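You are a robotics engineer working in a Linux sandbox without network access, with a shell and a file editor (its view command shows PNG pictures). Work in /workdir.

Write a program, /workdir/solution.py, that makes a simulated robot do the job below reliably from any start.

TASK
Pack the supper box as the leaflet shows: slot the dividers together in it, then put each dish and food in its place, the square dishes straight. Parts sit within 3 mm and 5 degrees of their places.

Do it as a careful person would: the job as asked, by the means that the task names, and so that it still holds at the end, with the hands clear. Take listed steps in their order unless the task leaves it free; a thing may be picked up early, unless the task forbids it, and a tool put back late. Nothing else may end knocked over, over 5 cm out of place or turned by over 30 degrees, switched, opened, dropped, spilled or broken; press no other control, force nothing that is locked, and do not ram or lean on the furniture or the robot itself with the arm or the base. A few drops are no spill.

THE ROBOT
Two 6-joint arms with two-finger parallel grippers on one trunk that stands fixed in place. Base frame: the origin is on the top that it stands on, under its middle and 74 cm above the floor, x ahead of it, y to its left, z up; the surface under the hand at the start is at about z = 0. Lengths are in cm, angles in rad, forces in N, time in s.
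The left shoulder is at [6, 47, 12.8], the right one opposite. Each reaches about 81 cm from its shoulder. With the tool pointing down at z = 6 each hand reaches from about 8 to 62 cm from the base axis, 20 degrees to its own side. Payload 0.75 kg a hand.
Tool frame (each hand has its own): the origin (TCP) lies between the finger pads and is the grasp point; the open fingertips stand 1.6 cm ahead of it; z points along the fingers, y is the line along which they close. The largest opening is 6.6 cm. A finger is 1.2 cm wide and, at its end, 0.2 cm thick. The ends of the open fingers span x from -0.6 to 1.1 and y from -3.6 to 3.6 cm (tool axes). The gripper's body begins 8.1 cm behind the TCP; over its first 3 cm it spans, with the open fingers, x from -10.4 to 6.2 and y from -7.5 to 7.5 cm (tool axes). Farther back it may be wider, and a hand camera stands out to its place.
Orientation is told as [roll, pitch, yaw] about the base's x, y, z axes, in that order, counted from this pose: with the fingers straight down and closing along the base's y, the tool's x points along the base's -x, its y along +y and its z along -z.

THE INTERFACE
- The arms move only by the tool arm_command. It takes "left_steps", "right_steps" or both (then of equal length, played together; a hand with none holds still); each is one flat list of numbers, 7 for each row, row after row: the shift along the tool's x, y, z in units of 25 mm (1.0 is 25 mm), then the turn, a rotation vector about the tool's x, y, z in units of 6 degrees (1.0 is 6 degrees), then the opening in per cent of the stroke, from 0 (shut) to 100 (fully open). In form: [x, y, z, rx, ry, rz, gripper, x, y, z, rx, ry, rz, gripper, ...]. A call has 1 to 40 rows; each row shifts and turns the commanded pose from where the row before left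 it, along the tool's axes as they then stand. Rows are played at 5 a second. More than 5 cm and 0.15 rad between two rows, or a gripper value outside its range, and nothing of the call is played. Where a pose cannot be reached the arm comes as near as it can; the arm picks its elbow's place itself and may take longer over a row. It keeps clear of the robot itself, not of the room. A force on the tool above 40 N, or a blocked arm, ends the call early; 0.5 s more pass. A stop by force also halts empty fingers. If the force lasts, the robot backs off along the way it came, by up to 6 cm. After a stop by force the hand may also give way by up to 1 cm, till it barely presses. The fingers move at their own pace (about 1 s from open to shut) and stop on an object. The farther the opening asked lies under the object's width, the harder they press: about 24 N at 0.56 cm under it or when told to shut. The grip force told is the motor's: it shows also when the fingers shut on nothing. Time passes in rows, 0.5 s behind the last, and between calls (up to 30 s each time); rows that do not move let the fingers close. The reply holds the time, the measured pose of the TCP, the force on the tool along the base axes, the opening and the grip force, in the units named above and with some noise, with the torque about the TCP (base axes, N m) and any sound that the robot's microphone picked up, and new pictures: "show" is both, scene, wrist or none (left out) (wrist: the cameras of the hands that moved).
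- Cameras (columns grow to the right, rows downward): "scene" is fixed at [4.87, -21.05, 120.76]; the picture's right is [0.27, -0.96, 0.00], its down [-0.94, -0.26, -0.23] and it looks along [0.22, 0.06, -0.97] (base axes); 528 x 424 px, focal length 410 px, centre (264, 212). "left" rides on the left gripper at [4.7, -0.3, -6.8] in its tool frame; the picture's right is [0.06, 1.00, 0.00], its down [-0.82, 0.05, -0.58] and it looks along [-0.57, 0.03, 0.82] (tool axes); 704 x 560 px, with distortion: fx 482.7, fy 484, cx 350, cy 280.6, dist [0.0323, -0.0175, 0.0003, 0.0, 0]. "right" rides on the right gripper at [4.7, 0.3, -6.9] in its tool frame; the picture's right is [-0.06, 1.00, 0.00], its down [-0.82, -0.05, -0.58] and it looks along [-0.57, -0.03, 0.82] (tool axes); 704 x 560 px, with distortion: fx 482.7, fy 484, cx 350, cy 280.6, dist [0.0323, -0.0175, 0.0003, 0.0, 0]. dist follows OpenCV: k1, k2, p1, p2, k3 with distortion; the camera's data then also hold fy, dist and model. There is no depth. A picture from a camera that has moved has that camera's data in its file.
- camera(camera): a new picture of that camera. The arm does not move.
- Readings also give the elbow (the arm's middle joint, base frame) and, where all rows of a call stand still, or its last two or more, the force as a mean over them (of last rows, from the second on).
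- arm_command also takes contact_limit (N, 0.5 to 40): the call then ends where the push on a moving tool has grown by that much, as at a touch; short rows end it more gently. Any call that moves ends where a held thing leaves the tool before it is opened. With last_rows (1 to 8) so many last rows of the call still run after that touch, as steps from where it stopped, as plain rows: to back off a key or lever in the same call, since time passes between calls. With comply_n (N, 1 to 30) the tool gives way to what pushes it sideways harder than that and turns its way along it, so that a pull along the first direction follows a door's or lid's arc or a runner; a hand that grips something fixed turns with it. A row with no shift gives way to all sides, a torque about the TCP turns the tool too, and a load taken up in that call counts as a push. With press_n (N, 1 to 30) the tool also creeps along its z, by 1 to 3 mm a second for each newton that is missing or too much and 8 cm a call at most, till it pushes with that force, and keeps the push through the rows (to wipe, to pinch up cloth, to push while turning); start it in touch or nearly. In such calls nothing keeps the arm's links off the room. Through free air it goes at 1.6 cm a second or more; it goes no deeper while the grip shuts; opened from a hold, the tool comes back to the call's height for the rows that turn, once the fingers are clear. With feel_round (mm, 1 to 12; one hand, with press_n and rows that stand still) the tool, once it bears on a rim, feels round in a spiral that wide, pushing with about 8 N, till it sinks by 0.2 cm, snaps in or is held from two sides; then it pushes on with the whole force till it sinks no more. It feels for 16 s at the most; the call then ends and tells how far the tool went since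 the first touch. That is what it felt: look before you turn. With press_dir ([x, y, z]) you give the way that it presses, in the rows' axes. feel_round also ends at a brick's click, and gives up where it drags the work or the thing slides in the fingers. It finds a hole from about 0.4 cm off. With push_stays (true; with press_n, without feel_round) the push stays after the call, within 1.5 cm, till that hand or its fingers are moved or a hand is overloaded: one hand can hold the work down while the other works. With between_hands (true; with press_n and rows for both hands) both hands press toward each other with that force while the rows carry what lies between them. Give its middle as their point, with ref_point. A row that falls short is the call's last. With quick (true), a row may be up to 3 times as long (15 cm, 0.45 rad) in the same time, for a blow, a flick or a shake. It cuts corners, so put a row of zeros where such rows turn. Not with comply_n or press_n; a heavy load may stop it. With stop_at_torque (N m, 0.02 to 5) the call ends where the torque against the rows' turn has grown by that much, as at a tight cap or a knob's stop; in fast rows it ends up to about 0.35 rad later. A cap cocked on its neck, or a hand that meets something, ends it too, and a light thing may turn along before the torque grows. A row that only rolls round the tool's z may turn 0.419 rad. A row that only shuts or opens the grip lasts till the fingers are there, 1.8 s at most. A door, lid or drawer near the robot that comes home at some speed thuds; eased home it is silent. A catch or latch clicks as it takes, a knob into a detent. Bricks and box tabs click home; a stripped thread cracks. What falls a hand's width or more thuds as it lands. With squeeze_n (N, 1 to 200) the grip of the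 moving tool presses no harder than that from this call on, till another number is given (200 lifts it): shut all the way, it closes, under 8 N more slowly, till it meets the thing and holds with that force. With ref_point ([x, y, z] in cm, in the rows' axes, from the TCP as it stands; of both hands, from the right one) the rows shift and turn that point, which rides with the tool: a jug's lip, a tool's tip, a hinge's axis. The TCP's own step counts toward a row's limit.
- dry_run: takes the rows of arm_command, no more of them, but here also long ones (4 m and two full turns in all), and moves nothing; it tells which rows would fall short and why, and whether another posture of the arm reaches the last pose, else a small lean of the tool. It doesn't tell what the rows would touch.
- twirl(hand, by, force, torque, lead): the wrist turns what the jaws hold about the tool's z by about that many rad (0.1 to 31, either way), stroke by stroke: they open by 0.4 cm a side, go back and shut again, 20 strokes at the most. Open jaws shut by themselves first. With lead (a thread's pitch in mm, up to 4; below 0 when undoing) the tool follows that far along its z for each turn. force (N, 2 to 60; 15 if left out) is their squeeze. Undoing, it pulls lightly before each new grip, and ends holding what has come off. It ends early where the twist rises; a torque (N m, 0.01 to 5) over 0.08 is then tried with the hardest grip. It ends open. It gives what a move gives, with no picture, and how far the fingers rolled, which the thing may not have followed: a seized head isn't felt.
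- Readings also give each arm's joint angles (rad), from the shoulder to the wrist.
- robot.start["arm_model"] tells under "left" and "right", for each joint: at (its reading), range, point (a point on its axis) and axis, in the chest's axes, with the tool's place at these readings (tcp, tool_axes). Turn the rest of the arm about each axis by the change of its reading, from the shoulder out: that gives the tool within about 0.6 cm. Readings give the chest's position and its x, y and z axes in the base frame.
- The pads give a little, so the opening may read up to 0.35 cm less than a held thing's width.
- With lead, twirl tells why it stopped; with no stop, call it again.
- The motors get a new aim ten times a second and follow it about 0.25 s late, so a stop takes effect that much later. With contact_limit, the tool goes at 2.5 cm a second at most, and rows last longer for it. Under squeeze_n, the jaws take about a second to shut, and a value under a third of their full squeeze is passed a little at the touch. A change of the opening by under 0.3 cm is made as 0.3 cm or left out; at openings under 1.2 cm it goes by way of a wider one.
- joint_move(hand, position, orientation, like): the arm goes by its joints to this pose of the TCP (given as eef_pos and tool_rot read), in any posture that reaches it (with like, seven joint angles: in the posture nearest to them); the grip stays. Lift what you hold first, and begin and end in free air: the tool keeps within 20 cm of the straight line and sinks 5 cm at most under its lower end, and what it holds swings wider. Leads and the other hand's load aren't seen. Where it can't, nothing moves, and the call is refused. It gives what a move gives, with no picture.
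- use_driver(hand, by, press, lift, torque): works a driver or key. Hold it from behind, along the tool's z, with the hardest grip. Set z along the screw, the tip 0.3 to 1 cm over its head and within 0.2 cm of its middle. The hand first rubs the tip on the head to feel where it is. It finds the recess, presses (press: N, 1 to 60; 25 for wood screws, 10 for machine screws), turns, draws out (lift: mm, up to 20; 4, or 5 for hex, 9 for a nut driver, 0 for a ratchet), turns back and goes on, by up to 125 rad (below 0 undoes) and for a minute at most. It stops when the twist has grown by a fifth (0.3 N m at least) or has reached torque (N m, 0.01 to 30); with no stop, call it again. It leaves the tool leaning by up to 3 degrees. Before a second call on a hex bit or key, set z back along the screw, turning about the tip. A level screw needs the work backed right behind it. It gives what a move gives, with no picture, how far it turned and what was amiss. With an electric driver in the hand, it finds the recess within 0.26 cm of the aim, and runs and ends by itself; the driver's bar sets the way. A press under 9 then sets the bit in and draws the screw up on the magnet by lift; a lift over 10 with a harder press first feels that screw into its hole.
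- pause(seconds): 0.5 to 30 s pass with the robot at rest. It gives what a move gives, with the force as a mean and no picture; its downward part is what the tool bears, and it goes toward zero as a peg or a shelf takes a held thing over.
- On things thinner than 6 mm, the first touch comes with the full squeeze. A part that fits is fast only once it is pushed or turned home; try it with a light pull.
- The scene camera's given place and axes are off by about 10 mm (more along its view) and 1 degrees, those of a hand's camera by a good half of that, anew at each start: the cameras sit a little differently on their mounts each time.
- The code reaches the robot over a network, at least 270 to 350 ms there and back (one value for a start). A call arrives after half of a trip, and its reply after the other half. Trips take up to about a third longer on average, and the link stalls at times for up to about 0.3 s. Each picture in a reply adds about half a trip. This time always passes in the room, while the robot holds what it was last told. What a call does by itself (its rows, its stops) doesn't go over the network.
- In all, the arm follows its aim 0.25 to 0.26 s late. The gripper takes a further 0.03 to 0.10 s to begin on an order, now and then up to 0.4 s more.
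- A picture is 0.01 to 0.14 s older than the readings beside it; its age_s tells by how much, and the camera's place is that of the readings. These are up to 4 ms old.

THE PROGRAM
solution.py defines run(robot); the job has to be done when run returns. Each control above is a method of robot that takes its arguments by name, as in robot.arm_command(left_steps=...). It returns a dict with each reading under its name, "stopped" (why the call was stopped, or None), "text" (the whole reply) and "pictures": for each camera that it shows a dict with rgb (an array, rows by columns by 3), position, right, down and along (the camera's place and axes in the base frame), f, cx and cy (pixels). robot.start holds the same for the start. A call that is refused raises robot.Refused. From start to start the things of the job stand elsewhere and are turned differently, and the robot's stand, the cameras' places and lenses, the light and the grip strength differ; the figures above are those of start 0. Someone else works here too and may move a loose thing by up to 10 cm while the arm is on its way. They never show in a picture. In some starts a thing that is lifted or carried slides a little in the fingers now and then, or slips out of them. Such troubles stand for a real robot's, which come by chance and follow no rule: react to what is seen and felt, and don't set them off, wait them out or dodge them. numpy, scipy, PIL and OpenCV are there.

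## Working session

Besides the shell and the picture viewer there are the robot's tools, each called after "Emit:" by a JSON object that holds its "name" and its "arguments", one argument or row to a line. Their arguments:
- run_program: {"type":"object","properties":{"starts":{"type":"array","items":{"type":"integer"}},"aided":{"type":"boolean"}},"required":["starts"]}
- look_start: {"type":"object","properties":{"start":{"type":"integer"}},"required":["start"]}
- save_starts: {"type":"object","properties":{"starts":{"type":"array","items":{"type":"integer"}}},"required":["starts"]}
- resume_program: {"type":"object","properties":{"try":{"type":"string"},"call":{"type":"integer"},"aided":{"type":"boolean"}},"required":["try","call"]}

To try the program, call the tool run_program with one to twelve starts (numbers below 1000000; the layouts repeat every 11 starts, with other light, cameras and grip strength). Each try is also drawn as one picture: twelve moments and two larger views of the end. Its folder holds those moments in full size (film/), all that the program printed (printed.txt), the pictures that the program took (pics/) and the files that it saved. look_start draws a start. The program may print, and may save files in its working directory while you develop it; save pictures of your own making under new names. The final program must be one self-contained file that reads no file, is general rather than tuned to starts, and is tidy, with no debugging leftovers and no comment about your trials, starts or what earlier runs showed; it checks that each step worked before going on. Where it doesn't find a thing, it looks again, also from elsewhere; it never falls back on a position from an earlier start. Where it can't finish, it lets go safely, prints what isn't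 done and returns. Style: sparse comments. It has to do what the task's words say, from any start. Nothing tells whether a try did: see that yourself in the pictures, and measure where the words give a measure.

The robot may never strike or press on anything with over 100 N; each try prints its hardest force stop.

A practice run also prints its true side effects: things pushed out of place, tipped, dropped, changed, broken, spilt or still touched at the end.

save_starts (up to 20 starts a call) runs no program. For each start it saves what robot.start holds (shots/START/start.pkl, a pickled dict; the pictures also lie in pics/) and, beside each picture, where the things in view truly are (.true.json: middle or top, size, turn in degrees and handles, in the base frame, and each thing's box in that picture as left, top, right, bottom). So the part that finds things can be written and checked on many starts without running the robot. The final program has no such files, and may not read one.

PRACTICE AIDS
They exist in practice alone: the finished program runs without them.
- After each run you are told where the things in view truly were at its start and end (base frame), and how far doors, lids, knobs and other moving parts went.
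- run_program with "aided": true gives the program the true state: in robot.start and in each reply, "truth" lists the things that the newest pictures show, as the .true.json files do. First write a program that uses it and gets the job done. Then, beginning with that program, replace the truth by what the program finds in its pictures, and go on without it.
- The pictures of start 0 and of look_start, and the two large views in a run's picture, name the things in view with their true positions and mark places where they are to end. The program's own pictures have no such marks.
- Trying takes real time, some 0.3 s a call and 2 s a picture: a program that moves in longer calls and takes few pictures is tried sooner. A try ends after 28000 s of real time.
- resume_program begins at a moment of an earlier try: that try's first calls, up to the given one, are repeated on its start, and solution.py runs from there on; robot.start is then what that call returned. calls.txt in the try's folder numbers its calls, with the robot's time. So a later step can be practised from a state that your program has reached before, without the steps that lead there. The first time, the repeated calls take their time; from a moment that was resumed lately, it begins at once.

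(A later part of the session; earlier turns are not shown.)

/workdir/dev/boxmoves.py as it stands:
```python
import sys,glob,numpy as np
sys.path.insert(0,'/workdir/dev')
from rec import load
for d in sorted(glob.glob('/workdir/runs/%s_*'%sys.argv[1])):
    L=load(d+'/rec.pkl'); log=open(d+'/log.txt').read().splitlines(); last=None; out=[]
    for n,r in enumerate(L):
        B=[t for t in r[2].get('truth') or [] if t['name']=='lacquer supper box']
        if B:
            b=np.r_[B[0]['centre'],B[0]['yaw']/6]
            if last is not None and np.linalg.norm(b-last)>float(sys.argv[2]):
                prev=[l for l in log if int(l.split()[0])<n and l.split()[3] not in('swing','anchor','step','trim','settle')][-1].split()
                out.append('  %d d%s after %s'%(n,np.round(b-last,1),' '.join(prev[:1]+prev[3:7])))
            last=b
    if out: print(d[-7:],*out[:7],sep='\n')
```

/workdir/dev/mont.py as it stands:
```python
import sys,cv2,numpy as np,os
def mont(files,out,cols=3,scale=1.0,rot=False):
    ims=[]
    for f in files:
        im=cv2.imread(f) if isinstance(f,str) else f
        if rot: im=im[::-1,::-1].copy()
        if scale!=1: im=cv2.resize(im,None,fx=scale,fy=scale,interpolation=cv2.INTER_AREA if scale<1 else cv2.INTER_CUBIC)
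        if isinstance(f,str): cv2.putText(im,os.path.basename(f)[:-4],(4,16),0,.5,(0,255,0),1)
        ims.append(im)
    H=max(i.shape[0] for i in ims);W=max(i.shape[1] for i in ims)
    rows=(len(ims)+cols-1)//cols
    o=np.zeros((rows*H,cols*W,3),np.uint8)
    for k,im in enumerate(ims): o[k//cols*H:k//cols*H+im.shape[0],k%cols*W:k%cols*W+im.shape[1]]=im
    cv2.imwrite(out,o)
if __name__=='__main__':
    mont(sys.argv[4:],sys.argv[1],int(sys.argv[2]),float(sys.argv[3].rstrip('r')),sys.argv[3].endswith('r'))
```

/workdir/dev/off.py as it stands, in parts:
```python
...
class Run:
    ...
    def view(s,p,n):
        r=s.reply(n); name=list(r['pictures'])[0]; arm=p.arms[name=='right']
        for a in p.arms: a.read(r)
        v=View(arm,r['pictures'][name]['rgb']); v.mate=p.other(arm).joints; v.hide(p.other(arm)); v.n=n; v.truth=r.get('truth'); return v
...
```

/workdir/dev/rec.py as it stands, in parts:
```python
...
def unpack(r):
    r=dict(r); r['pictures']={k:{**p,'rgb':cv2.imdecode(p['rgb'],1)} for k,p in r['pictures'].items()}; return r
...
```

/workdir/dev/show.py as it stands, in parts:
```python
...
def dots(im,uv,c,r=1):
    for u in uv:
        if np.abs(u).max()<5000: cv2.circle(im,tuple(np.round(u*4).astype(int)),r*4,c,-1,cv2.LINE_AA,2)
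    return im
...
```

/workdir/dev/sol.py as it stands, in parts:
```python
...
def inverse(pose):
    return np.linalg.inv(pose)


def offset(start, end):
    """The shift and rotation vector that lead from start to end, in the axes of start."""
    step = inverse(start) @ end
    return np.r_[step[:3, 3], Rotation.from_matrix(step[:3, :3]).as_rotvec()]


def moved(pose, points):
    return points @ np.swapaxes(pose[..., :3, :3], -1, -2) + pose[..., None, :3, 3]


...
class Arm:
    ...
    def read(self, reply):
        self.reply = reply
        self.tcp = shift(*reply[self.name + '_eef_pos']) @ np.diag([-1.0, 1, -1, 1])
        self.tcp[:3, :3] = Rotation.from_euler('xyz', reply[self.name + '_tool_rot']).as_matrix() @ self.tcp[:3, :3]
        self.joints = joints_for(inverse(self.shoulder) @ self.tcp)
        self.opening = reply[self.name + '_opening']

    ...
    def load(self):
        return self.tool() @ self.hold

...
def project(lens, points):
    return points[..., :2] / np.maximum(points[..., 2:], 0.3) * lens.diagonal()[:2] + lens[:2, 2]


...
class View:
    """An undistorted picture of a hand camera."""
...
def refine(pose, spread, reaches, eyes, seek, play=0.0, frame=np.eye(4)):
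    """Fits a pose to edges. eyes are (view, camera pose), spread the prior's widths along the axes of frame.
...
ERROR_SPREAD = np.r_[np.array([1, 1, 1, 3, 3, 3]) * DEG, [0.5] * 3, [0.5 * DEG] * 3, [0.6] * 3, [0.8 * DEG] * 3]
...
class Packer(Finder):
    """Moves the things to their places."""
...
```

Emit:
{"name": "run_program", "arguments": {
  "starts": [78,79,80,81,82,83,84,85,86,87,88],
  "aided": true
}}

```text
start 78: the program ran to its end; ended at 2340 s after 996 calls; force stops 0; side effects: none; picture: runs/054_start78/film.png
truly, at the start (base frame, cm): lacquer supper box middle [41.9, 1.3, 2.2], turned 91.0 degrees; long divider middle [49.5, 31.8, 2.4], turned -110.0 degrees; short divider middle [41.0, 34.8, 2.4], turned -110.0 degrees; short divider middle [45.3, 33.3, 2.4], turned -110.0 degrees; little blue bowl middle [24.5, 20.1, 1.3], turned 7.0 degrees; square white dish middle [11.6, 18.5, 0.9], turned 17.0 degrees; square green dish middle [19.0, 37.7, 0.9], turned -124.0 degrees; simmered radish round middle [41.7, -46.1, 1.6], turned 33.0 degrees; grilled salmon piece middle [26.3, -26.1, 1.2], turned 135.0 degrees; rolled omelette slice middle [49.4, -29.5, 1.2], turned -7.0 degrees; moulded rice cake middle [25.2, -42.6, 1.9], turned -141.0 degrees; lidded soy pot middle [33.3, -21.4, 3.7], turned 54.0 degrees; pink bean sweet middle [24.8, -34.1, 1.6], turned 8.0 degrees; divider rack middle [45.3, 33.3, 0.8], turned -110.0 degrees; leaflet middle [67.0, 5.3, 13.3], turned -91.0 degrees; food board middle [37.4, -31.0, 0.6], turned -90.0 degrees
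truly, at the end (base frame, cm): lacquer supper box middle [41.9, 1.3, 2.2], turned 91.0 degrees; long divider middle [41.9, 1.3, 2.4], turned -89.0 degrees; short divider middle [41.8, 5.9, 2.4], turned 1.0 degrees; short divider middle [42.0, -3.2, 2.4], turned 1.0 degrees; little blue bowl middle [37.5, -8.1, 1.9], turned 6.0 degrees; square white dish middle [37.2, 1.3, 1.5], turned -178.0 degrees; square green dish middle [36.9, 10.4, 1.5], turned 91.0 degrees; simmered radish round middle [37.4, -7.9, 2.7], turned 47.0 degrees; grilled salmon piece middle [37.2, 1.3, 2.3], turned 90.0 degrees; rolled omelette slice middle [37.1, 10.3, 2.3], turned 91.0 degrees; moulded rice cake middle [46.8, -7.7, 2.5], turned 148.0 degrees; lidded soy pot middle [46.4, 1.3, 3.1], turned 30.0 degrees; pink bean sweet middle [46.3, 10.7, 2.2], turned -100.0 degrees; food board middle [37.4, -31.0, 0.6], turned -90.0 degrees; divider rack middle [45.5, 33.2, 0.8], turned -110.0 degrees

start 79: the program ran to its end; ended at 1761 s after 698 calls; force stops 0; side effects: none; picture: runs/054_start79/film.png
truly, at the start (base frame, cm): lacquer supper box middle [26.3, -14.7, 2.2], turned 177.0 degrees; long divider middle [47.5, 14.8, 2.4], turned -109.0 degrees; short divider middle [39.0, 17.7, 2.4], turned -109.0 degrees; short divider middle [43.3, 16.2, 2.4], turned -109.0 degrees; little blue bowl middle [12.7, 27.1, 1.3], turned -144.0 degrees; square white dish middle [28.1, 7.2, 0.9], turned 108.0 degrees; square green dish middle [12.4, 6.3, 0.9], turned 88.0 degrees; simmered radish round middle [20.9, -49.3, 1.6], turned -160.0 degrees; grilled salmon piece middle [49.4, -37.3, 1.2], turned 175.0 degrees; rolled omelette slice middle [45.2,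 -27.6, 1.2], turned -174.0 degrees; moulded rice cake middle [44.9, -55.5, 1.9], turned -159.0 degrees; lidded soy pot middle [25.7, -60.6, 1.9], turned 0.0 degrees; pink bean sweet middle [15.8, -36.0, 1.6], turned -152.0 degrees; food board middle [33.2, -44.8, 0.6], turned -91.0 degrees; pickled plums jar middle [68.9, 44.0, 4.3], turned -78.0 degrees; rice seasoning jar middle [67.7, 35.0, 4.8], turned -96.0 degrees
truly, at the end (base frame, cm): lacquer supper box middle [26.3, -14.5, 2.2], turned 177.0 degrees; long divider middle [26.3, -14.5, 2.4], turned 177.0 degrees; short divider middle [30.9, -14.8, 2.4], turned -93.0 degrees; short divider middle [21.8, -14.2, 2.4], turned -93.0 degrees; little blue bowl middle [17.5, -9.2, 1.9], turned 110.0 degrees; square white dish middle [26.7, -9.8, 1.5], turned -93.0 degrees; square green dish middle [35.7, -10.4, 1.5], turned 87.0 degrees; simmered radish round middle [17.5, -9.3, 2.7], turned 64.0 degrees; grilled salmon piece middle [26.6, -9.9, 2.3], turned 176.0 degrees; rolled omelette slice middle [35.8, -10.4, 2.3], turned 177.0 degrees; moulded rice cake middle [16.9, -18.6, 2.5], turned -119.0 degrees; lidded soy pot middle [26.1, -19.2, 3.1], turned -36.0 degrees; pink bean sweet middle [35.4, -19.6, 2.2], turned -17.0 degrees; food board middle [33.2, -44.8, 0.6], turned -91.0 degrees; divider rack middle [43.2, 16.3, 0.8], turned -109.0 degrees

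start 80: the program ran to its end; ended at 2305 s after 905 calls; force stops 0; side effects: none; picture: runs/054_start80/film.png
truly, at the start (base frame, cm): lacquer supper box middle [26.9, -14.2, 2.2], turned 161.0 degrees; long divider middle [52.1, 16.0, 2.4], turned -96.0 degrees; short divider middle [43.2, 17.0, 2.4], turned -96.0 degrees; short divider middle [47.6, 16.5, 2.4], turned -96.0 degrees; little blue bowl middle [50.7, -5.7, 1.3], turned -124.0 degrees; square white dish middle [14.9, 10.7, 0.9], turned 180.0 degrees; square green dish middle [21.4, 32.7, 0.9], turned -134.0 degrees; simmered radish round middle [58.8, -54.8, 1.7], turned -72.0 degrees; grilled salmon piece middle [36.2, -46.2, 2.4], turned -37.0 degrees; rolled omelette slice middle [47.4, -63.1, 1.2], turned 33.0 degrees; moulded rice cake middle [24.6, -35.6, 1.9], turned 7.0 degrees; lidded soy pot middle [52.6, -33.9, 1.9], turned -73.0 degrees; pink bean sweet middle [48.5, -50.8, 2.8], turned 169.0 degrees; divider rack middle [47.6, 16.5, 0.8], turned -96.0 degrees; food board middle [43.5, -49.1, 0.6], turned -71.0 degrees; leaflet middle [69.0, -4.5, 13.3], turned -95.0 degrees
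truly, at the end (base frame, cm): lacquer supper box middle [26.8, -14.2, 2.2], turned 161.0 degrees; long divider middle [26.8, -14.2, 2.4], turned -19.0 degrees; short divider middle [22.5, -12.8, 2.4], turned -109.0 degrees; short divider middle [31.1, -15.7, 2.4], turned -109.0 degrees; little blue bowl middle [34.0, -21.6, 1.9], turned 122.0 degrees; square white dish middle [25.4, -18.6, 1.5], turned 160.0 degrees; square green dish middle [16.6, -15.7, 1.5], turned -19.0 degrees; simmered radish round middle [33.9, -21.5, 2.7], turned 157.0 degrees; grilled salmon piece middle [25.3, -18.7, 2.3], turned -20.0 degrees; rolled omelette slice middle [16.6, -15.6, 2.3], turned -19.0 degrees; moulded rice cake middle [37.0, -12.9, 2.5], turned 158.0 degrees; lidded soy pot middle [28.2, -9.8, 3.1], turned -47.0 degrees; pink bean sweet middle [19.5, -6.8, 2.2], turned -162.0 degrees; food board middle [43.5, -49.1, 0.6], turned -71.0 degrees; divider rack middle [47.7, 16.5, 0.8], turned -96.0 degrees

start 81: the program ran to its end; ended at 1750 s after 698 calls; force stops 0; side effects: none; picture: runs/054_start81/film.png
truly, at the start (base frame, cm): lacquer supper box middle [27.0, -10.3, 2.2], turned 160.0 degrees; long divider middle [47.2, 20.6, 2.4], turned -92.0 degrees; short divider middle [38.2, 21.0, 2.4], turned -92.0 degrees; short divider middle [42.7, 20.8, 2.4], turned -92.0 degrees; little blue bowl middle [25.8, 11.0, 1.3], turned 110.0 degrees; square green dish middle [14.3, 31.2, 0.9], turned 169.0 degrees; simmered radish round middle [16.0, -37.5, 1.6], turned -15.0 degrees; grilled salmon piece middle [36.8, -41.4, 2.4], turned -146.0 degrees; rolled omelette slice middle [35.3, -58.1, 1.2], turned -173.0 degrees; moulded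 rice cake middle [42.7, -50.0, 2.6], turned -168.0 degrees; lidded soy pot middle [44.9, -36.1, 2.5], turned 77.0 degrees; pink bean sweet middle [18.4, -29.4, 1.6], turned 50.0 degrees; food board middle [32.4, -41.0, 0.6], turned -90.0 degrees; divider rack middle [42.7, 20.8, 0.8], turned -92.0 degrees; leaflet middle [60.7, -11.7, 13.3], turned -86.0 degrees
truly, at the end (base frame, cm): lacquer supper box middle [27.0, -10.2, 2.2], turned 160.0 degrees; long divider middle [27.0, -10.2, 2.4], turned -20.0 degrees; short divider middle [22.7, -8.7, 2.4], turned -110.0 degrees; short divider middle [31.3, -11.8, 2.4], turned -110.0 degrees; little blue bowl middle [34.1, -17.7, 1.9], turned -24.0 degrees; square white dish middle [25.4, -14.7, 1.5], turned -110.0 degrees; square green dish middle [16.8, -11.5, 1.5], turned 160.0 degrees; simmered radish round middle [34.1, -17.7, 2.7], turned 66.0 degrees; grilled salmon piece middle [25.4, -14.6, 2.3], turned 160.0 degrees; rolled omelette slice middle [16.9, -11.5, 2.3], turned -20.0 degrees; moulded rice cake middle [37.3, -8.9, 2.5], turned 49.0 degrees; lidded soy pot middle [28.5, -5.8, 3.1], turned -24.0 degrees; pink bean sweet middle [19.9, -2.6, 2.2], turned -29.0 degrees; food board middle [32.4, -41.0, 0.6], turned -90.0 degrees; divider rack middle [43.1, 20.7, 0.8], turned -92.0 degrees; rice seasoning jar middle [67.7, 40.0, 4.8], turned -96.0 degrees

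start 82: the program ran to its end; ended at 1845 s after 751 calls; force stops 0; side effects: none; picture: runs/054_start82/film.png
truly, at the start (base frame, cm): lacquer supper box middle [30.0, -14.3, 2.2], turned -84.0 degrees; long divider middle [37.5, 15.8, 2.4], turned -107.0 degrees; short divider middle [28.9, 18.4, 2.4], turned -107.0 degrees; short divider middle [33.2, 17.1, 2.4], turned -107.0 degrees; little blue bowl middle [8.8, 6.1, 1.3], turned -67.0 degrees; square white dish middle [55.8, 8.6, 0.9], turned 78.0 degrees; square green dish middle [16.2, 19.7, 0.9], turned 14.0 degrees; simmered radish round middle [29.7, -62.3, 1.6], turned -46.0 degrees; grilled salmon piece middle [46.3, -20.6, 1.2], turned -51.0 degrees; rolled omelette slice middle [18.2, -33.1, 1.2], turned 30.0 degrees; moulded rice cake middle [45.9, -27.7, 1.9], turned 77.0 degrees; lidded soy pot middle [45.3, -36.4, 2.5], turned 134.0 degrees; pink bean sweet middle [18.7, -41.4, 1.6], turned -163.0 degrees; divider rack middle [33.2, 17.1, 0.8], turned -107.0 degrees; food board middle [32.4, -46.0, 0.6], turned -90.0 degrees; leaflet middle [63.4, -20.8, 13.3], turned -95.0 degrees
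truly, at the end (base frame, cm): lacquer supper box middle [30.0, -14.2, 2.2], turned -84.0 degrees; long divider middle [30.0, -14.2, 2.4], turned -84.0 degrees; short divider middle [29.5, -9.7, 2.4], turned -173.0 degrees; short divider middle [30.5, -18.7, 2.4], turned -173.0 degrees; little blue bowl middle [26.4, -23.8, 1.9], turned -69.0 degrees; square white dish middle [25.3, -14.7, 1.5], turned -83.0 degrees; square green dish middle [24.4, -5.5, 1.5], turned 97.0 degrees; simmered radish round middle [26.4, -23.7, 2.7], turned -5.0 degrees; grilled salmon piece middle [25.4, -14.6, 2.3], turned 97.0 degrees; rolled omelette slice middle [24.5, -5.6, 2.3], turned -84.0 degrees; moulded rice cake middle [35.7, -22.8, 2.5], turned 154.0 degrees; lidded soy pot middle [34.7, -13.7, 3.1], turned 60.0 degrees; pink bean sweet middle [33.5, -4.5, 2.2], turned 70.0 degrees; food board middle [32.4, -46.0, 0.6], turned -90.0 degrees; divider rack middle [33.2, 17.1, 0.8], turned -107.0 degrees

start 83: the program ran to its end; ended at 2404 s after 981 calls; force stops 0; side effects: none; picture: runs/054_start83/film.png
truly, at the start (base frame, cm): lacquer supper box middle [35.4, -6.4, 2.2], turned -82.0 degrees; long divider middle [52.1, 21.4, 2.4], turned -80.0 degrees; short divider middle [43.3, 19.8, 2.4], turned -80.0 degrees; short divider middle [47.7, 20.6, 2.4], turned -80.0 degrees; little blue bowl middle [44.4, 36.0, 1.3], turned 21.0 degrees; square white dish middle [19.6, 14.8, 0.9], turned -82.0 degrees; square green dish middle [19.6, 33.4, 0.9], turned 29.0 degrees; simmered radish round middle [40.1, -56.7, 1.6], turned 143.0 degrees; grilled salmon piece middle [55.6, -14.4, 1.2], turned -62.0 degrees; rolled omelette slice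 middle [42.9, -30.6, 2.4], turned 16.0 degrees; moulded rice cake middle [21.5, -28.3, 1.9], turned 13.0 degrees; lidded soy pot middle [24.8, -51.3, 2.5], turned 36.0 degrees; pink bean sweet middle [50.0, -28.9, 1.6], turned 44.0 degrees; divider rack middle [47.7, 20.6, 0.8], turned -80.0 degrees; food board middle [37.4, -41.0, 0.6], turned -90.0 degrees; leaflet middle [70.2, -14.3, 13.3], turned -89.0 degrees
truly, at the end (base frame, cm): lacquer supper box middle [35.3, -6.2, 2.2], turned -82.0 degrees; long divider middle [35.3, -6.2, 2.4], turned -82.0 degrees; short divider middle [34.7, -1.7, 2.4], turned -172.0 degrees; short divider middle [35.9, -10.8, 2.4], turned -172.0 degrees; little blue bowl middle [32.0, -16.1, 1.9], turned -49.0 degrees; square white dish middle [30.7, -6.8, 1.5], turned 8.0 degrees; square green dish middle [29.5, 2.3, 1.5], turned 8.0 degrees; simmered radish round middle [31.9, -16.0, 2.7], turned -41.0 degrees; grilled salmon piece middle [30.7, -6.8, 2.3], turned -83.0 degrees; rolled omelette slice middle [29.5, 2.2, 2.3], turned 98.0 degrees; moulded rice cake middle [41.3, -14.8, 2.5], turned 43.0 degrees; lidded soy pot middle [39.8, -5.6, 3.1], turned -138.0 degrees; pink bean sweet middle [38.6, 3.5, 2.2], turned -40.0 degrees; food board middle [37.4, -41.0, 0.6], turned -90.0 degrees; divider rack middle [47.7, 20.6, 0.8], turned -80.0 degrees

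start 84: the program ran to its end; ended at 2011 s after 818 calls; force stops 0; side effects: none; picture: runs/054_start84/film.png
truly, at the start (base frame, cm): lacquer supper box middle [27.9, -10.2, 2.2], turned 74.0 degrees; long divider middle [50.3, 25.3, 2.4], turned -87.0 degrees; short divider middle [41.3, 24.8, 2.4], turned -87.0 degrees; short divider middle [45.8, 25.0, 2.4], turned -87.0 degrees; little blue bowl middle [50.1, -12.8, 1.3], turned -24.0 degrees; square white dish middle [67.9, 17.5, 0.9], turned 19.0 degrees; square green dish middle [14.1, 22.5, 0.9], turned 81.0 degrees; simmered radish round middle [26.1, -32.9, 1.6], turned -70.0 degrees; grilled salmon piece middle [54.5, -28.5, 1.2], turned 172.0 degrees; rolled omelette slice middle [33.8, -52.1, 2.4], turned 4.0 degrees; moulded rice cake middle [25.0, -51.9, 1.9], turned 127.0 degrees; lidded soy pot middle [51.4, -45.7, 2.5], turned -42.0 degrees; pink bean sweet middle [49.1, -36.5, 1.6], turned 12.0 degrees; divider rack middle [45.8, 25.0, 0.8], turned -87.0 degrees; food board middle [37.4, -41.0, 0.6], turned -90.0 degrees; leaflet middle [68.1, -11.1, 13.3], turned -89.0 degrees
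truly, at the end (base frame, cm): lacquer supper box middle [27.8, -10.1, 2.2], turned 74.0 degrees; long divider middle [27.9, -10.1, 2.4], turned -106.0 degrees; short divider middle [29.1, -5.7, 2.4], turned -16.0 degrees; short divider middle [26.6, -14.5, 2.4], turned -16.0 degrees; little blue bowl middle [20.9, -17.7, 1.9], turned -145.0 degrees; square white dish middle [23.4, -8.8, 1.5], turned -16.0 degrees; square green dish middle [25.9, 0.1, 1.5], turned 165.0 degrees; simmered radish round middle [20.9, -17.7, 2.7], turned 11.0 degrees; grilled salmon piece middle [23.4, -8.8, 2.3], turned 74.0 degrees; rolled omelette slice middle [25.9, 0.0, 2.3], turned 74.0 degrees; moulded rice cake middle [29.9, -20.3, 2.5], turned -138.0 degrees; lidded soy pot middle [32.3, -11.3, 3.1], turned 16.0 degrees; pink bean sweet middle [34.9, -2.4, 2.2], turned 33.0 degrees; food board middle [37.4, -41.0, 0.6], turned -90.0 degrees; divider rack middle [45.9, 25.0, 0.8], turned -87.0 degrees

start 85: the program ran to its end; ended at 1772 s after 717 calls; force stops 0; side effects: none; picture: runs/054_start85/film.png
truly, at the start (base frame, cm): lacquer supper box middle [23.1, 7.2, 2.2], turned -7.0 degrees; long divider middle [51.1, 29.6, 2.4], turned -89.0 degrees; short divider middle [42.2, 29.5, 2.4], turned -89.0 degrees; short divider middle [46.7, 29.5, 2.4], turned -89.0 degrees; little blue bowl middle [30.1, 25.1, 1.3], turned 2.0 degrees; square white dish middle [15.8, 30.5, 0.9], turned -146.0 degrees; square green dish middle [23.6, 40.2, 0.9], turned -71.0 degrees; simmered radish round middle [45.3, -29.5, 1.6], turned 108.0 degrees; grilled salmon piece middle [49.0, -6.1, 1.2], turned -166.0 degrees; rolled omelette slice middle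 [20.4, -15.7, 1.2], turned -51.0 degrees; moulded rice cake middle [39.8, -17.9, 3.1], turned 25.0 degrees; lidded soy pot middle [38.7, -28.6, 3.7], turned 100.0 degrees; food board middle [32.4, -26.0, 0.6], turned -90.0 degrees; divider rack middle [46.7, 29.5, 0.8], turned -89.0 degrees; leaflet middle [66.0, 7.0, 13.3], turned -90.0 degrees
truly, at the end (base frame, cm): lacquer supper box middle [23.1, 7.2, 2.2], turned -7.0 degrees; long divider middle [23.1, 7.2, 2.4], turned 173.0 degrees; short divider middle [27.6, 6.6, 2.4], turned 83.0 degrees; short divider middle [18.5, 7.7, 2.4], turned 83.0 degrees; little blue bowl middle [14.4, 12.8, 1.9], turned -12.0 degrees; square white dish middle [23.6, 11.7, 1.5], turned -96.0 degrees; square green dish middle [32.8, 10.7, 1.5], turned -97.0 degrees; simmered radish round middle [14.4, 12.8, 2.7], turned -103.0 degrees; grilled salmon piece middle [23.6, 11.7, 2.3], turned 174.0 degrees; rolled omelette slice middle [32.8, 10.6, 2.3], turned -6.0 degrees; moulded rice cake middle [13.4, 3.6, 2.5], turned -8.0 degrees; lidded soy pot middle [22.6, 2.6, 3.1], turned -70.0 degrees; pink bean sweet middle [31.7, 1.4, 2.2], turned 36.0 degrees; food board middle [32.4, -26.0, 0.6], turned -90.0 degrees; divider rack middle [46.6, 29.5, 0.8], turned -89.0 degrees; rice vinegar bottle middle [68.9, -45.0, 10.0], turned -99.0 degrees

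start 86: the program ran to its end; ended at 1788 s after 740 calls; force stops 0; side effects: none; picture: runs/054_start86/film.png
truly, at the start (base frame, cm): lacquer supper box middle [38.1, 1.9, 2.2], turned -177.0 degrees; long divider middle [53.2, 34.9, 2.4], turned -86.0 degrees; short divider middle [44.3, 34.4, 2.4], turned -86.0 degrees; short divider middle [48.7, 34.6, 2.4], turned -86.0 degrees; little blue bowl middle [28.6, 18.2, 1.3], turned -42.0 degrees; square white dish middle [22.9, 30.3, 0.9], turned -29.0 degrees; square green dish middle [25.0, 46.6, 0.9], turned -127.0 degrees; simmered radish round middle [23.9, -37.1, 1.6], turned -108.0 degrees; grilled salmon piece middle [49.9, -16.1, 1.2], turned -88.0 degrees; rolled omelette slice middle [33.9, -19.6, 2.1], turned 43.0 degrees; moulded rice cake middle [42.9, -25.1, 3.1], turned 123.0 degrees; lidded soy pot middle [52.4, -29.3, 2.5], turned -108.0 degrees; pink bean sweet middle [31.3, -45.0, 2.8], turned -31.0 degrees; food board middle [37.4, -33.1, 0.6], turned -91.0 degrees; divider rack middle [48.7, 34.6, 0.8], turned -86.0 degrees; leaflet middle [68.2, 0.2, 13.3], turned -94.0 degrees
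truly, at the end (base frame, cm): lacquer supper box middle [38.1, 1.9, 2.2], turned -177.0 degrees; long divider middle [38.1, 1.9, 2.4], turned 3.0 degrees; short divider middle [42.6, 2.2, 2.5], turned 93.0 degrees; short divider middle [33.5, 1.7, 2.4], turned 93.0 degrees; little blue bowl middle [28.6, 6.1, 1.9], turned -96.0 degrees; square white dish middle [37.8, 6.5, 1.5], turned 3.0 degrees; square green dish middle [47.0, 7.1, 1.5], turned 93.0 degrees; simmered radish round middle [28.7, 6.2, 2.7], turned 49.0 degrees; grilled salmon piece middle [37.6, 6.6, 2.3], turned -177.0 degrees; rolled omelette slice middle [47.0, 7.1, 2.3], turned -177.0 degrees; moulded rice cake middle [29.2, -3.2, 2.5], turned 21.0 degrees; lidded soy pot middle [38.4, -2.8, 3.1], turned -87.0 degrees; pink bean sweet middle [47.5, -2.2, 2.2], turned -85.0 degrees; food board middle [37.4, -33.1, 0.6], turned -91.0 degrees; divider rack middle [49.1, 34.6, 0.8], turned -86.0 degrees

start 87: the program ran to its end; ended at 2043 s after 846 calls; force stops 0; side effects: none; picture: runs/054_start87/film.png
truly, at the start (base frame, cm): lacquer supper box middle [31.5, -14.6, 2.2], turned -32.0 degrees; long divider middle [43.3, 16.6, 2.4], turned -105.0 degrees; short divider middle [34.6, 18.9, 2.4], turned -105.0 degrees; short divider middle [38.9, 17.7, 2.4], turned -105.0 degrees; little blue bowl middle [20.8, 6.9, 1.3], turned 92.0 degrees; square white dish middle [14.1, 25.8, 0.9], turned 133.0 degrees; square green dish middle [61.6, 13.2, 0.9], turned 110.0 degrees; simmered radish round middle [53.8, -39.3, 1.6], turned 3.0 degrees; grilled salmon piece middle [53.1, -19.1, 1.2], turned 175.0 degrees; rolled omelette slice middle [24.3, -34.1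, 1.2], turned 177.0 degrees; moulded rice cake middle [29.8, -49.8, 3.1], turned -72.0 degrees; lidded soy pot middle [37.6, -45.6, 3.7], turned -126.0 degrees; pink bean sweet middle [23.8, -41.0, 1.6], turned -24.0 degrees; food board middle [38.0, -47.0, 0.6], turned -90.0 degrees; divider rack middle [38.9, 17.7, 0.8], turned -105.0 degrees; leaflet middle [67.9, -17.7, 13.3], turned -87.0 degrees
truly, at the end (base frame, cm): lacquer supper box middle [31.5, -14.6, 2.2], turned -32.0 degrees; long divider middle [31.5, -14.6, 2.4], turned -32.0 degrees; short divider middle [27.6, -12.1, 2.4], turned -122.0 degrees; short divider middle [35.3, -17.0, 2.4], turned 58.0 degrees; little blue bowl middle [36.7, -23.5, 1.9], turned -25.0 degrees; square white dish middle [29.1, -18.4, 1.5], turned -33.0 degrees; square green dish middle [21.2, -13.5, 1.5], turned -32.0 degrees; simmered radish round middle [36.7, -23.4, 2.7], turned -3.0 degrees; grilled salmon piece middle [29.0, -18.4, 2.3], turned -32.0 degrees; rolled omelette slice middle [21.2, -13.6, 2.3], turned 148.0 degrees; moulded rice cake middle [41.7, -15.6, 2.5], turned 112.0 degrees; lidded soy pot middle [33.9, -10.6, 3.1], turned -89.0 degrees; pink bean sweet middle [26.2, -5.7, 2.2], turned -156.0 degrees; food board middle [38.0, -47.0, 0.6], turned -90.0 degrees; divider rack middle [39.2, 17.7, 0.8], turned -105.0 degrees

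start 88: the program ran to its end; ended at 45 s after 15 calls; force stops 0; side effects: none; picture: runs/054_start88/film.png
truly, at the start (base frame, cm): lacquer supper box middle [37.7, -15.2, 2.2], turned -67.0 degrees; long divider middle [43.3, 18.2, 2.4], turned -99.0 degrees; short divider middle [34.5, 19.6, 2.4], turned -99.0 degrees; short divider middle [38.9, 18.9, 2.4], turned -99.0 degrees; little blue bowl middle [11.2, 3.5, 1.3], turned -157.0 degrees; square white dish middle [3.3, 16.6, 0.9], turned 41.0 degrees; square green dish middle [17.5, 17.6, 0.9], turned -172.0 degrees; simmered radish round middle [49.9, -35.9, 1.6], turned -104.0 degrees; grilled salmon piece middle [47.9, -42.1, 1.2], turned 10.0 degrees; rolled omelette slice middle [29.3, -63.6, 1.2], turned 1.0 degrees; moulded rice cake middle [20.5, -58.0, 1.9], turned 84.0 degrees; lidded soy pot middle [35.1, -45.0, 3.7], turned 158.0 degrees; pink bean sweet middle [42.5, -61.2, 1.6], turned -164.0 degrees; food board middle [32.4, -46.0, 0.6], turned -90.0 degrees; pickled plums jar middle [68.9, 44.0, 4.3], turned -78.0 degrees; rice seasoning jar middle [67.7, 35.0, 4.8], turned -96.0 degrees
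truly, at the end (base frame, cm): lacquer supper box middle [37.7, -15.2, 2.2], turned -67.0 degrees; long divider middle [43.3, 18.2, 2.4], turned -99.0 degrees; short divider middle [34.5, 19.6, 2.4], turned -99.0 degrees; short divider middle [38.9, 18.9, 2.4], turned -99.0 degrees; little blue bowl middle [11.2, 3.5, 1.3], turned -157.0 degrees; square white dish middle [3.3, 16.6, 0.9], turned 41.0 degrees; square green dish middle [17.5, 17.6, 0.9], turned -172.0 degrees; simmered radish round middle [49.9, -35.9, 1.6], turned -104.0 degrees; grilled salmon piece middle [47.9, -42.1, 1.2], turned 10.0 degrees; rolled omelette slice middle [29.3, -63.6, 1.2], turned 1.0 degrees; moulded rice cake middle [20.5, -58.0, 1.9], turned 84.0 degrees; lidded soy pot middle [35.1, -45.0, 3.7], turned 158.0 degrees; pink bean sweet middle [42.5, -61.2, 1.6], turned -164.0 degrees; food board middle [32.4, -46.0, 0.6], turned -90.0 degrees; divider rack middle [38.9, 18.9, 0.8], turned -99.0 degrees; pickled plums jar middle [68.9, 44.0, 4.3], turned -78.0 degrees
```

```bash
cd /workdir; cat runs/054_start88/log.txt | cut -c1-300; python3 dev/score.py 054; grep -H PRINT runs/054_*/log.txt | awk '{$2="";$3="";print}' | cut -c10-150; python3 dev/boxmoves.py 054 0.7; ls runs/054_start88/pics | head -30
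```

```text
14 t39 r36 PRINT Giving up: the left camera does not show its fingers. Not in place: long divider, short divider, short divider, green dish, white dish, blue bowl, omelette, salmon, radish, bean sweet, soy pot, rice cake
start78 19 10 15 12 10  8 15 17 15 | yaw  0  1  0 -1 | dz 0.1 tilt 0 0 0 0 0 0 0 0 0
start79  7 17 23  9  7 16 16  7  7 | yaw  0  0  0 -1 | dz 0.1 tilt 0 0 0 0 0 0 0 0 0
start80 10 11  2  1 10 13 12 11 10 | yaw  0 -1  0 -1 | dz 0.1 tilt 0 0 0 0 0 180 0 0 0
start81  8 13  5 16  3  5 10 10 10 | yaw  0  0  0  0 | dz 0.1 tilt 0 0 0 0 0 0 0 0 0
start82  4  8  7 11  9 15 18  8 13 | yaw  1  1  0  1 | dz 0.1 tilt 0 0 0 0 0 0 0 0 0
start83  9  5 14 11  5  9  6 11 18 | yaw  0  0  0 -1 | dz 0.1 tilt 0 0 0 0 0 0 0 0 0
start84  8  7 11  4  7 11 17  9 18 | yaw  1  0  0  0 | dz 0.1 tilt 0 0 0 0 0 0 0 0 0
start85  1 13 19  9 13 19  7  7 11 | yaw  0  1  1  1 | dz 0.1 tilt 0 0 0 0 0 0 0 0 0
start86  9  7  8  9 26 14  7  8  5 | yaw  0  0  0  0 | dz 0.1 tilt 0 0 0 0 0 0 0 0 0
start87 17 16 16  8 15 14  9  9  9 | yaw  0 -1  0  0 | dz 0.1 tilt 0 0 0 0 0 0 0 0 0
start88 2891 4514 3881 5505 2896 1657 5644 3236 4399 | yaw -15 18 -22 -13 | dz 1.1 tilt 0 0 0 0 0 0 0 0 0
start78/log.txt:764   PRINT Packing the omelette: the omelette was not where it had been.
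start78/log.txt:995   PRINT The supper box is packed.
start79/log.txt:677   PRINT Packing the salmon: the salmon is out of reach.
start79/log.txt:697   PRINT The supper box is packed.
start80/log.txt:904   PRINT The supper box is packed.
start81/log.txt:430   PRINT Packing the white dish: the white dish was not where it had been.
start81/log.txt:697   PRINT The supper box is packed.
start82/log.txt:422   PRINT Packing the green dish: the green dish was not where it had been.
start82/log.txt:750   PRINT The supper box is packed.
start83/log.txt:699   PRINT Packing the blue bowl: the blue bowl was not where it had been.
start83/log.txt:980   PRINT The supper box is packed.
start84/log.txt:642   PRINT Packing the bean sweet: the bean sweet was not where it had been.
start84/log.txt:817   PRINT The supper box is packed.
start85/log.txt:716   PRINT The supper box is packed.
start86/log.txt:739   PRINT The supper box is packed.
start87/log.txt:845   PRINT The supper box is packed.
start88/log.txt:14   PRINT Giving up: the left camera does not show its fingers. Not in place: long divider, short divider, short divider, gr
000_left.json
000_left.png
000_right.json
000_right.png
000_scene.json
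000_scene.png
003_left.json
003_left.png
006_left.json
006_left.png
009_left.json
009_left.png
014_right.json
014_right.png
016_right.json
016_right.png
020_right.json
020_right.png
```

```bash
cd /workdir && cat > w/t.py <<'E'
exec(open('/workdir/dev/off.py').read())
def early(d):
    L=load(d+'/rec.pkl')
    class R: start=pickle.load(open(d+'/start.pkl','rb'))
    p=Packer(R); V={a:[] for a in p.arms}
    for r in L[1:40]:
        if r[2]['pictures']:
            r=unpack(r[2]); name=list(r['pictures'])[0]; arm=p.arms[name=='right']; arm.read(r)
            if len(V[arm])<3: V[arm].append(View(arm,r['pictures'][name]['rgb']))
    return p,V
if __name__=='__main__':
    p,V=early('/workdir/runs/054_start88'); arm=p.arms[0]; views=V[arm]
    blend = View(arm, views[0].rgb); blend.rgb, blend.opening = np.mean([view.rgb for view in views], 0, np.float32), views[0].opening
    pose, share, m = refine(np.eye(4), ERROR_SPREAD[12:] * [1, 1, 1, 2, 2, 2], (70, 45, 25, 12, 6, 3, 3),[(blend, arm.given_mount)], match_fingers)
    print(offset(pose,np.eye(4)),share,[v.opening for v in views])
    im=np.uint8(blend.rgb)[...,::-1].copy(); show.dots(im,project(arm.lens,moved(inverse(arm.given_mount)@pose,m[0].points)),(255,255,0)); show.dots(im,m[0].pixels,(0,0,255))
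    mont([v.rgb[...,::-1].copy() for v in views]+[im],'/workdir/w/a.jpg',2)
E
cp w/t.py w/early.py; python3 w/t.py; grep -E " (miss|PRINT|choose|put) " runs/054_start86/log.txt | tail -32 | awk '{$2="";$3="";print}' | cut -c1-120
```

```text
[-0.63  0.08 -0.8   0.03 -0.01  0.07] 0.49382716049382713 [6.61, 6.61, 6.61]
570   put [-0.01 0. 0.1 0. 0. 0. ]
576   miss omelette [-0.07 -0. -0. ] [-0.05 -0.09 0.28] 1
576   miss salmon [ 10.92 -23.22 -1.04] [-0.27 0.15 88.59] 0
576   choose salmon inf 2.76 right 39.73 [0.16 0. 0.11] 2.63
595   put [ 0.04 0.02 0.11 0. 0. -0. ]
602   miss salmon [-0.17 0.03 0.04] [0.37 0.03 0.25] 1
602   miss radish [ -7.03 -42.84 -0.97] [-0.27 -0.24 -7.28] 0
602   choose radish inf 1.55 right 15.35 [ 0.04 -0.07 0.56] 3.50
620   put [ 0.02 -0.08 0.02 -0.01 -0.01 -0. ]
627   miss radish [-0.03 -0.12 0.02] [0.61 0.58 0.12] 1
627   miss bean sweet [-28.79 -35.61 0.82] [-0.71 0.09 -6.78] 0
627   choose bean sweet inf 3.72 right 14.28 [ 0. 0.08 -0.59] 4.80
648   put [ 0.03 0.08 -0.07 0. -0. 0. ]
655   miss bean sweet [0.04 0.05 0.1 ] [ 0.42 -0.51 -0.55] 1
655   miss soy pot [ 5.04 -29.68 -0.48] [-0.04 -0.2 -6.39] 0
655   choose soy pot inf 0.40 right 15.07 [ 0.04 0.07 -0.44] 3.75
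673   put [-0.01 0.01 0.06 0. -0.01 0. ]
679   miss soy pot [ 0.03 -0.08 0.07] [-0.89 -0.28 -0.69] 1
679   miss rice cake [ 22.15 -13.32 0.69] [ 0.17 -0.04 -4.11] 0
679   choose rice cake inf 0.25 right 0.18 [-0. 0. -0.4] 5.25
695   put [-0.08 0.04 0.04 -0. 0. -0. ]
701   miss rice cake [-0.07 0.01 0.03] [ 0.14 0.38 -0.34] 1
706   miss green dish [-0.02 0.03 0.09] [-0.06 0.15 0.11] 3
710   miss white dish [-0.06 0.07 0.1 ] [-0.69 0.05 -0.09] 3
714   miss blue bowl [-0.07 0.01 0.04] [-0.73 -0.11 0.4 ] 3
718   miss omelette [-0.02 0.01 0.04] [ 0.07 -0.05 0.18] 2
722   miss salmon [-0.21 0.02 0.03] [ 0.38 -0.11 0.1 ] 2
726   miss radish [-0.15 -0.11 -0.02] [ 1.14 2.82 -5.72] 2
731   miss bean sweet [-0.07 0. 0.21] [ 0.49 -0.33 -3.78] 2
735   miss soy pot [ 0.02 -0.06 0. ] [-0.24 -0.69 -1.04] 2
739   miss rice cake [-0.06 -0.01 0.02] [ 0.02 0.14 -2.34] 2
739   PRINT The supper box is packed.
```

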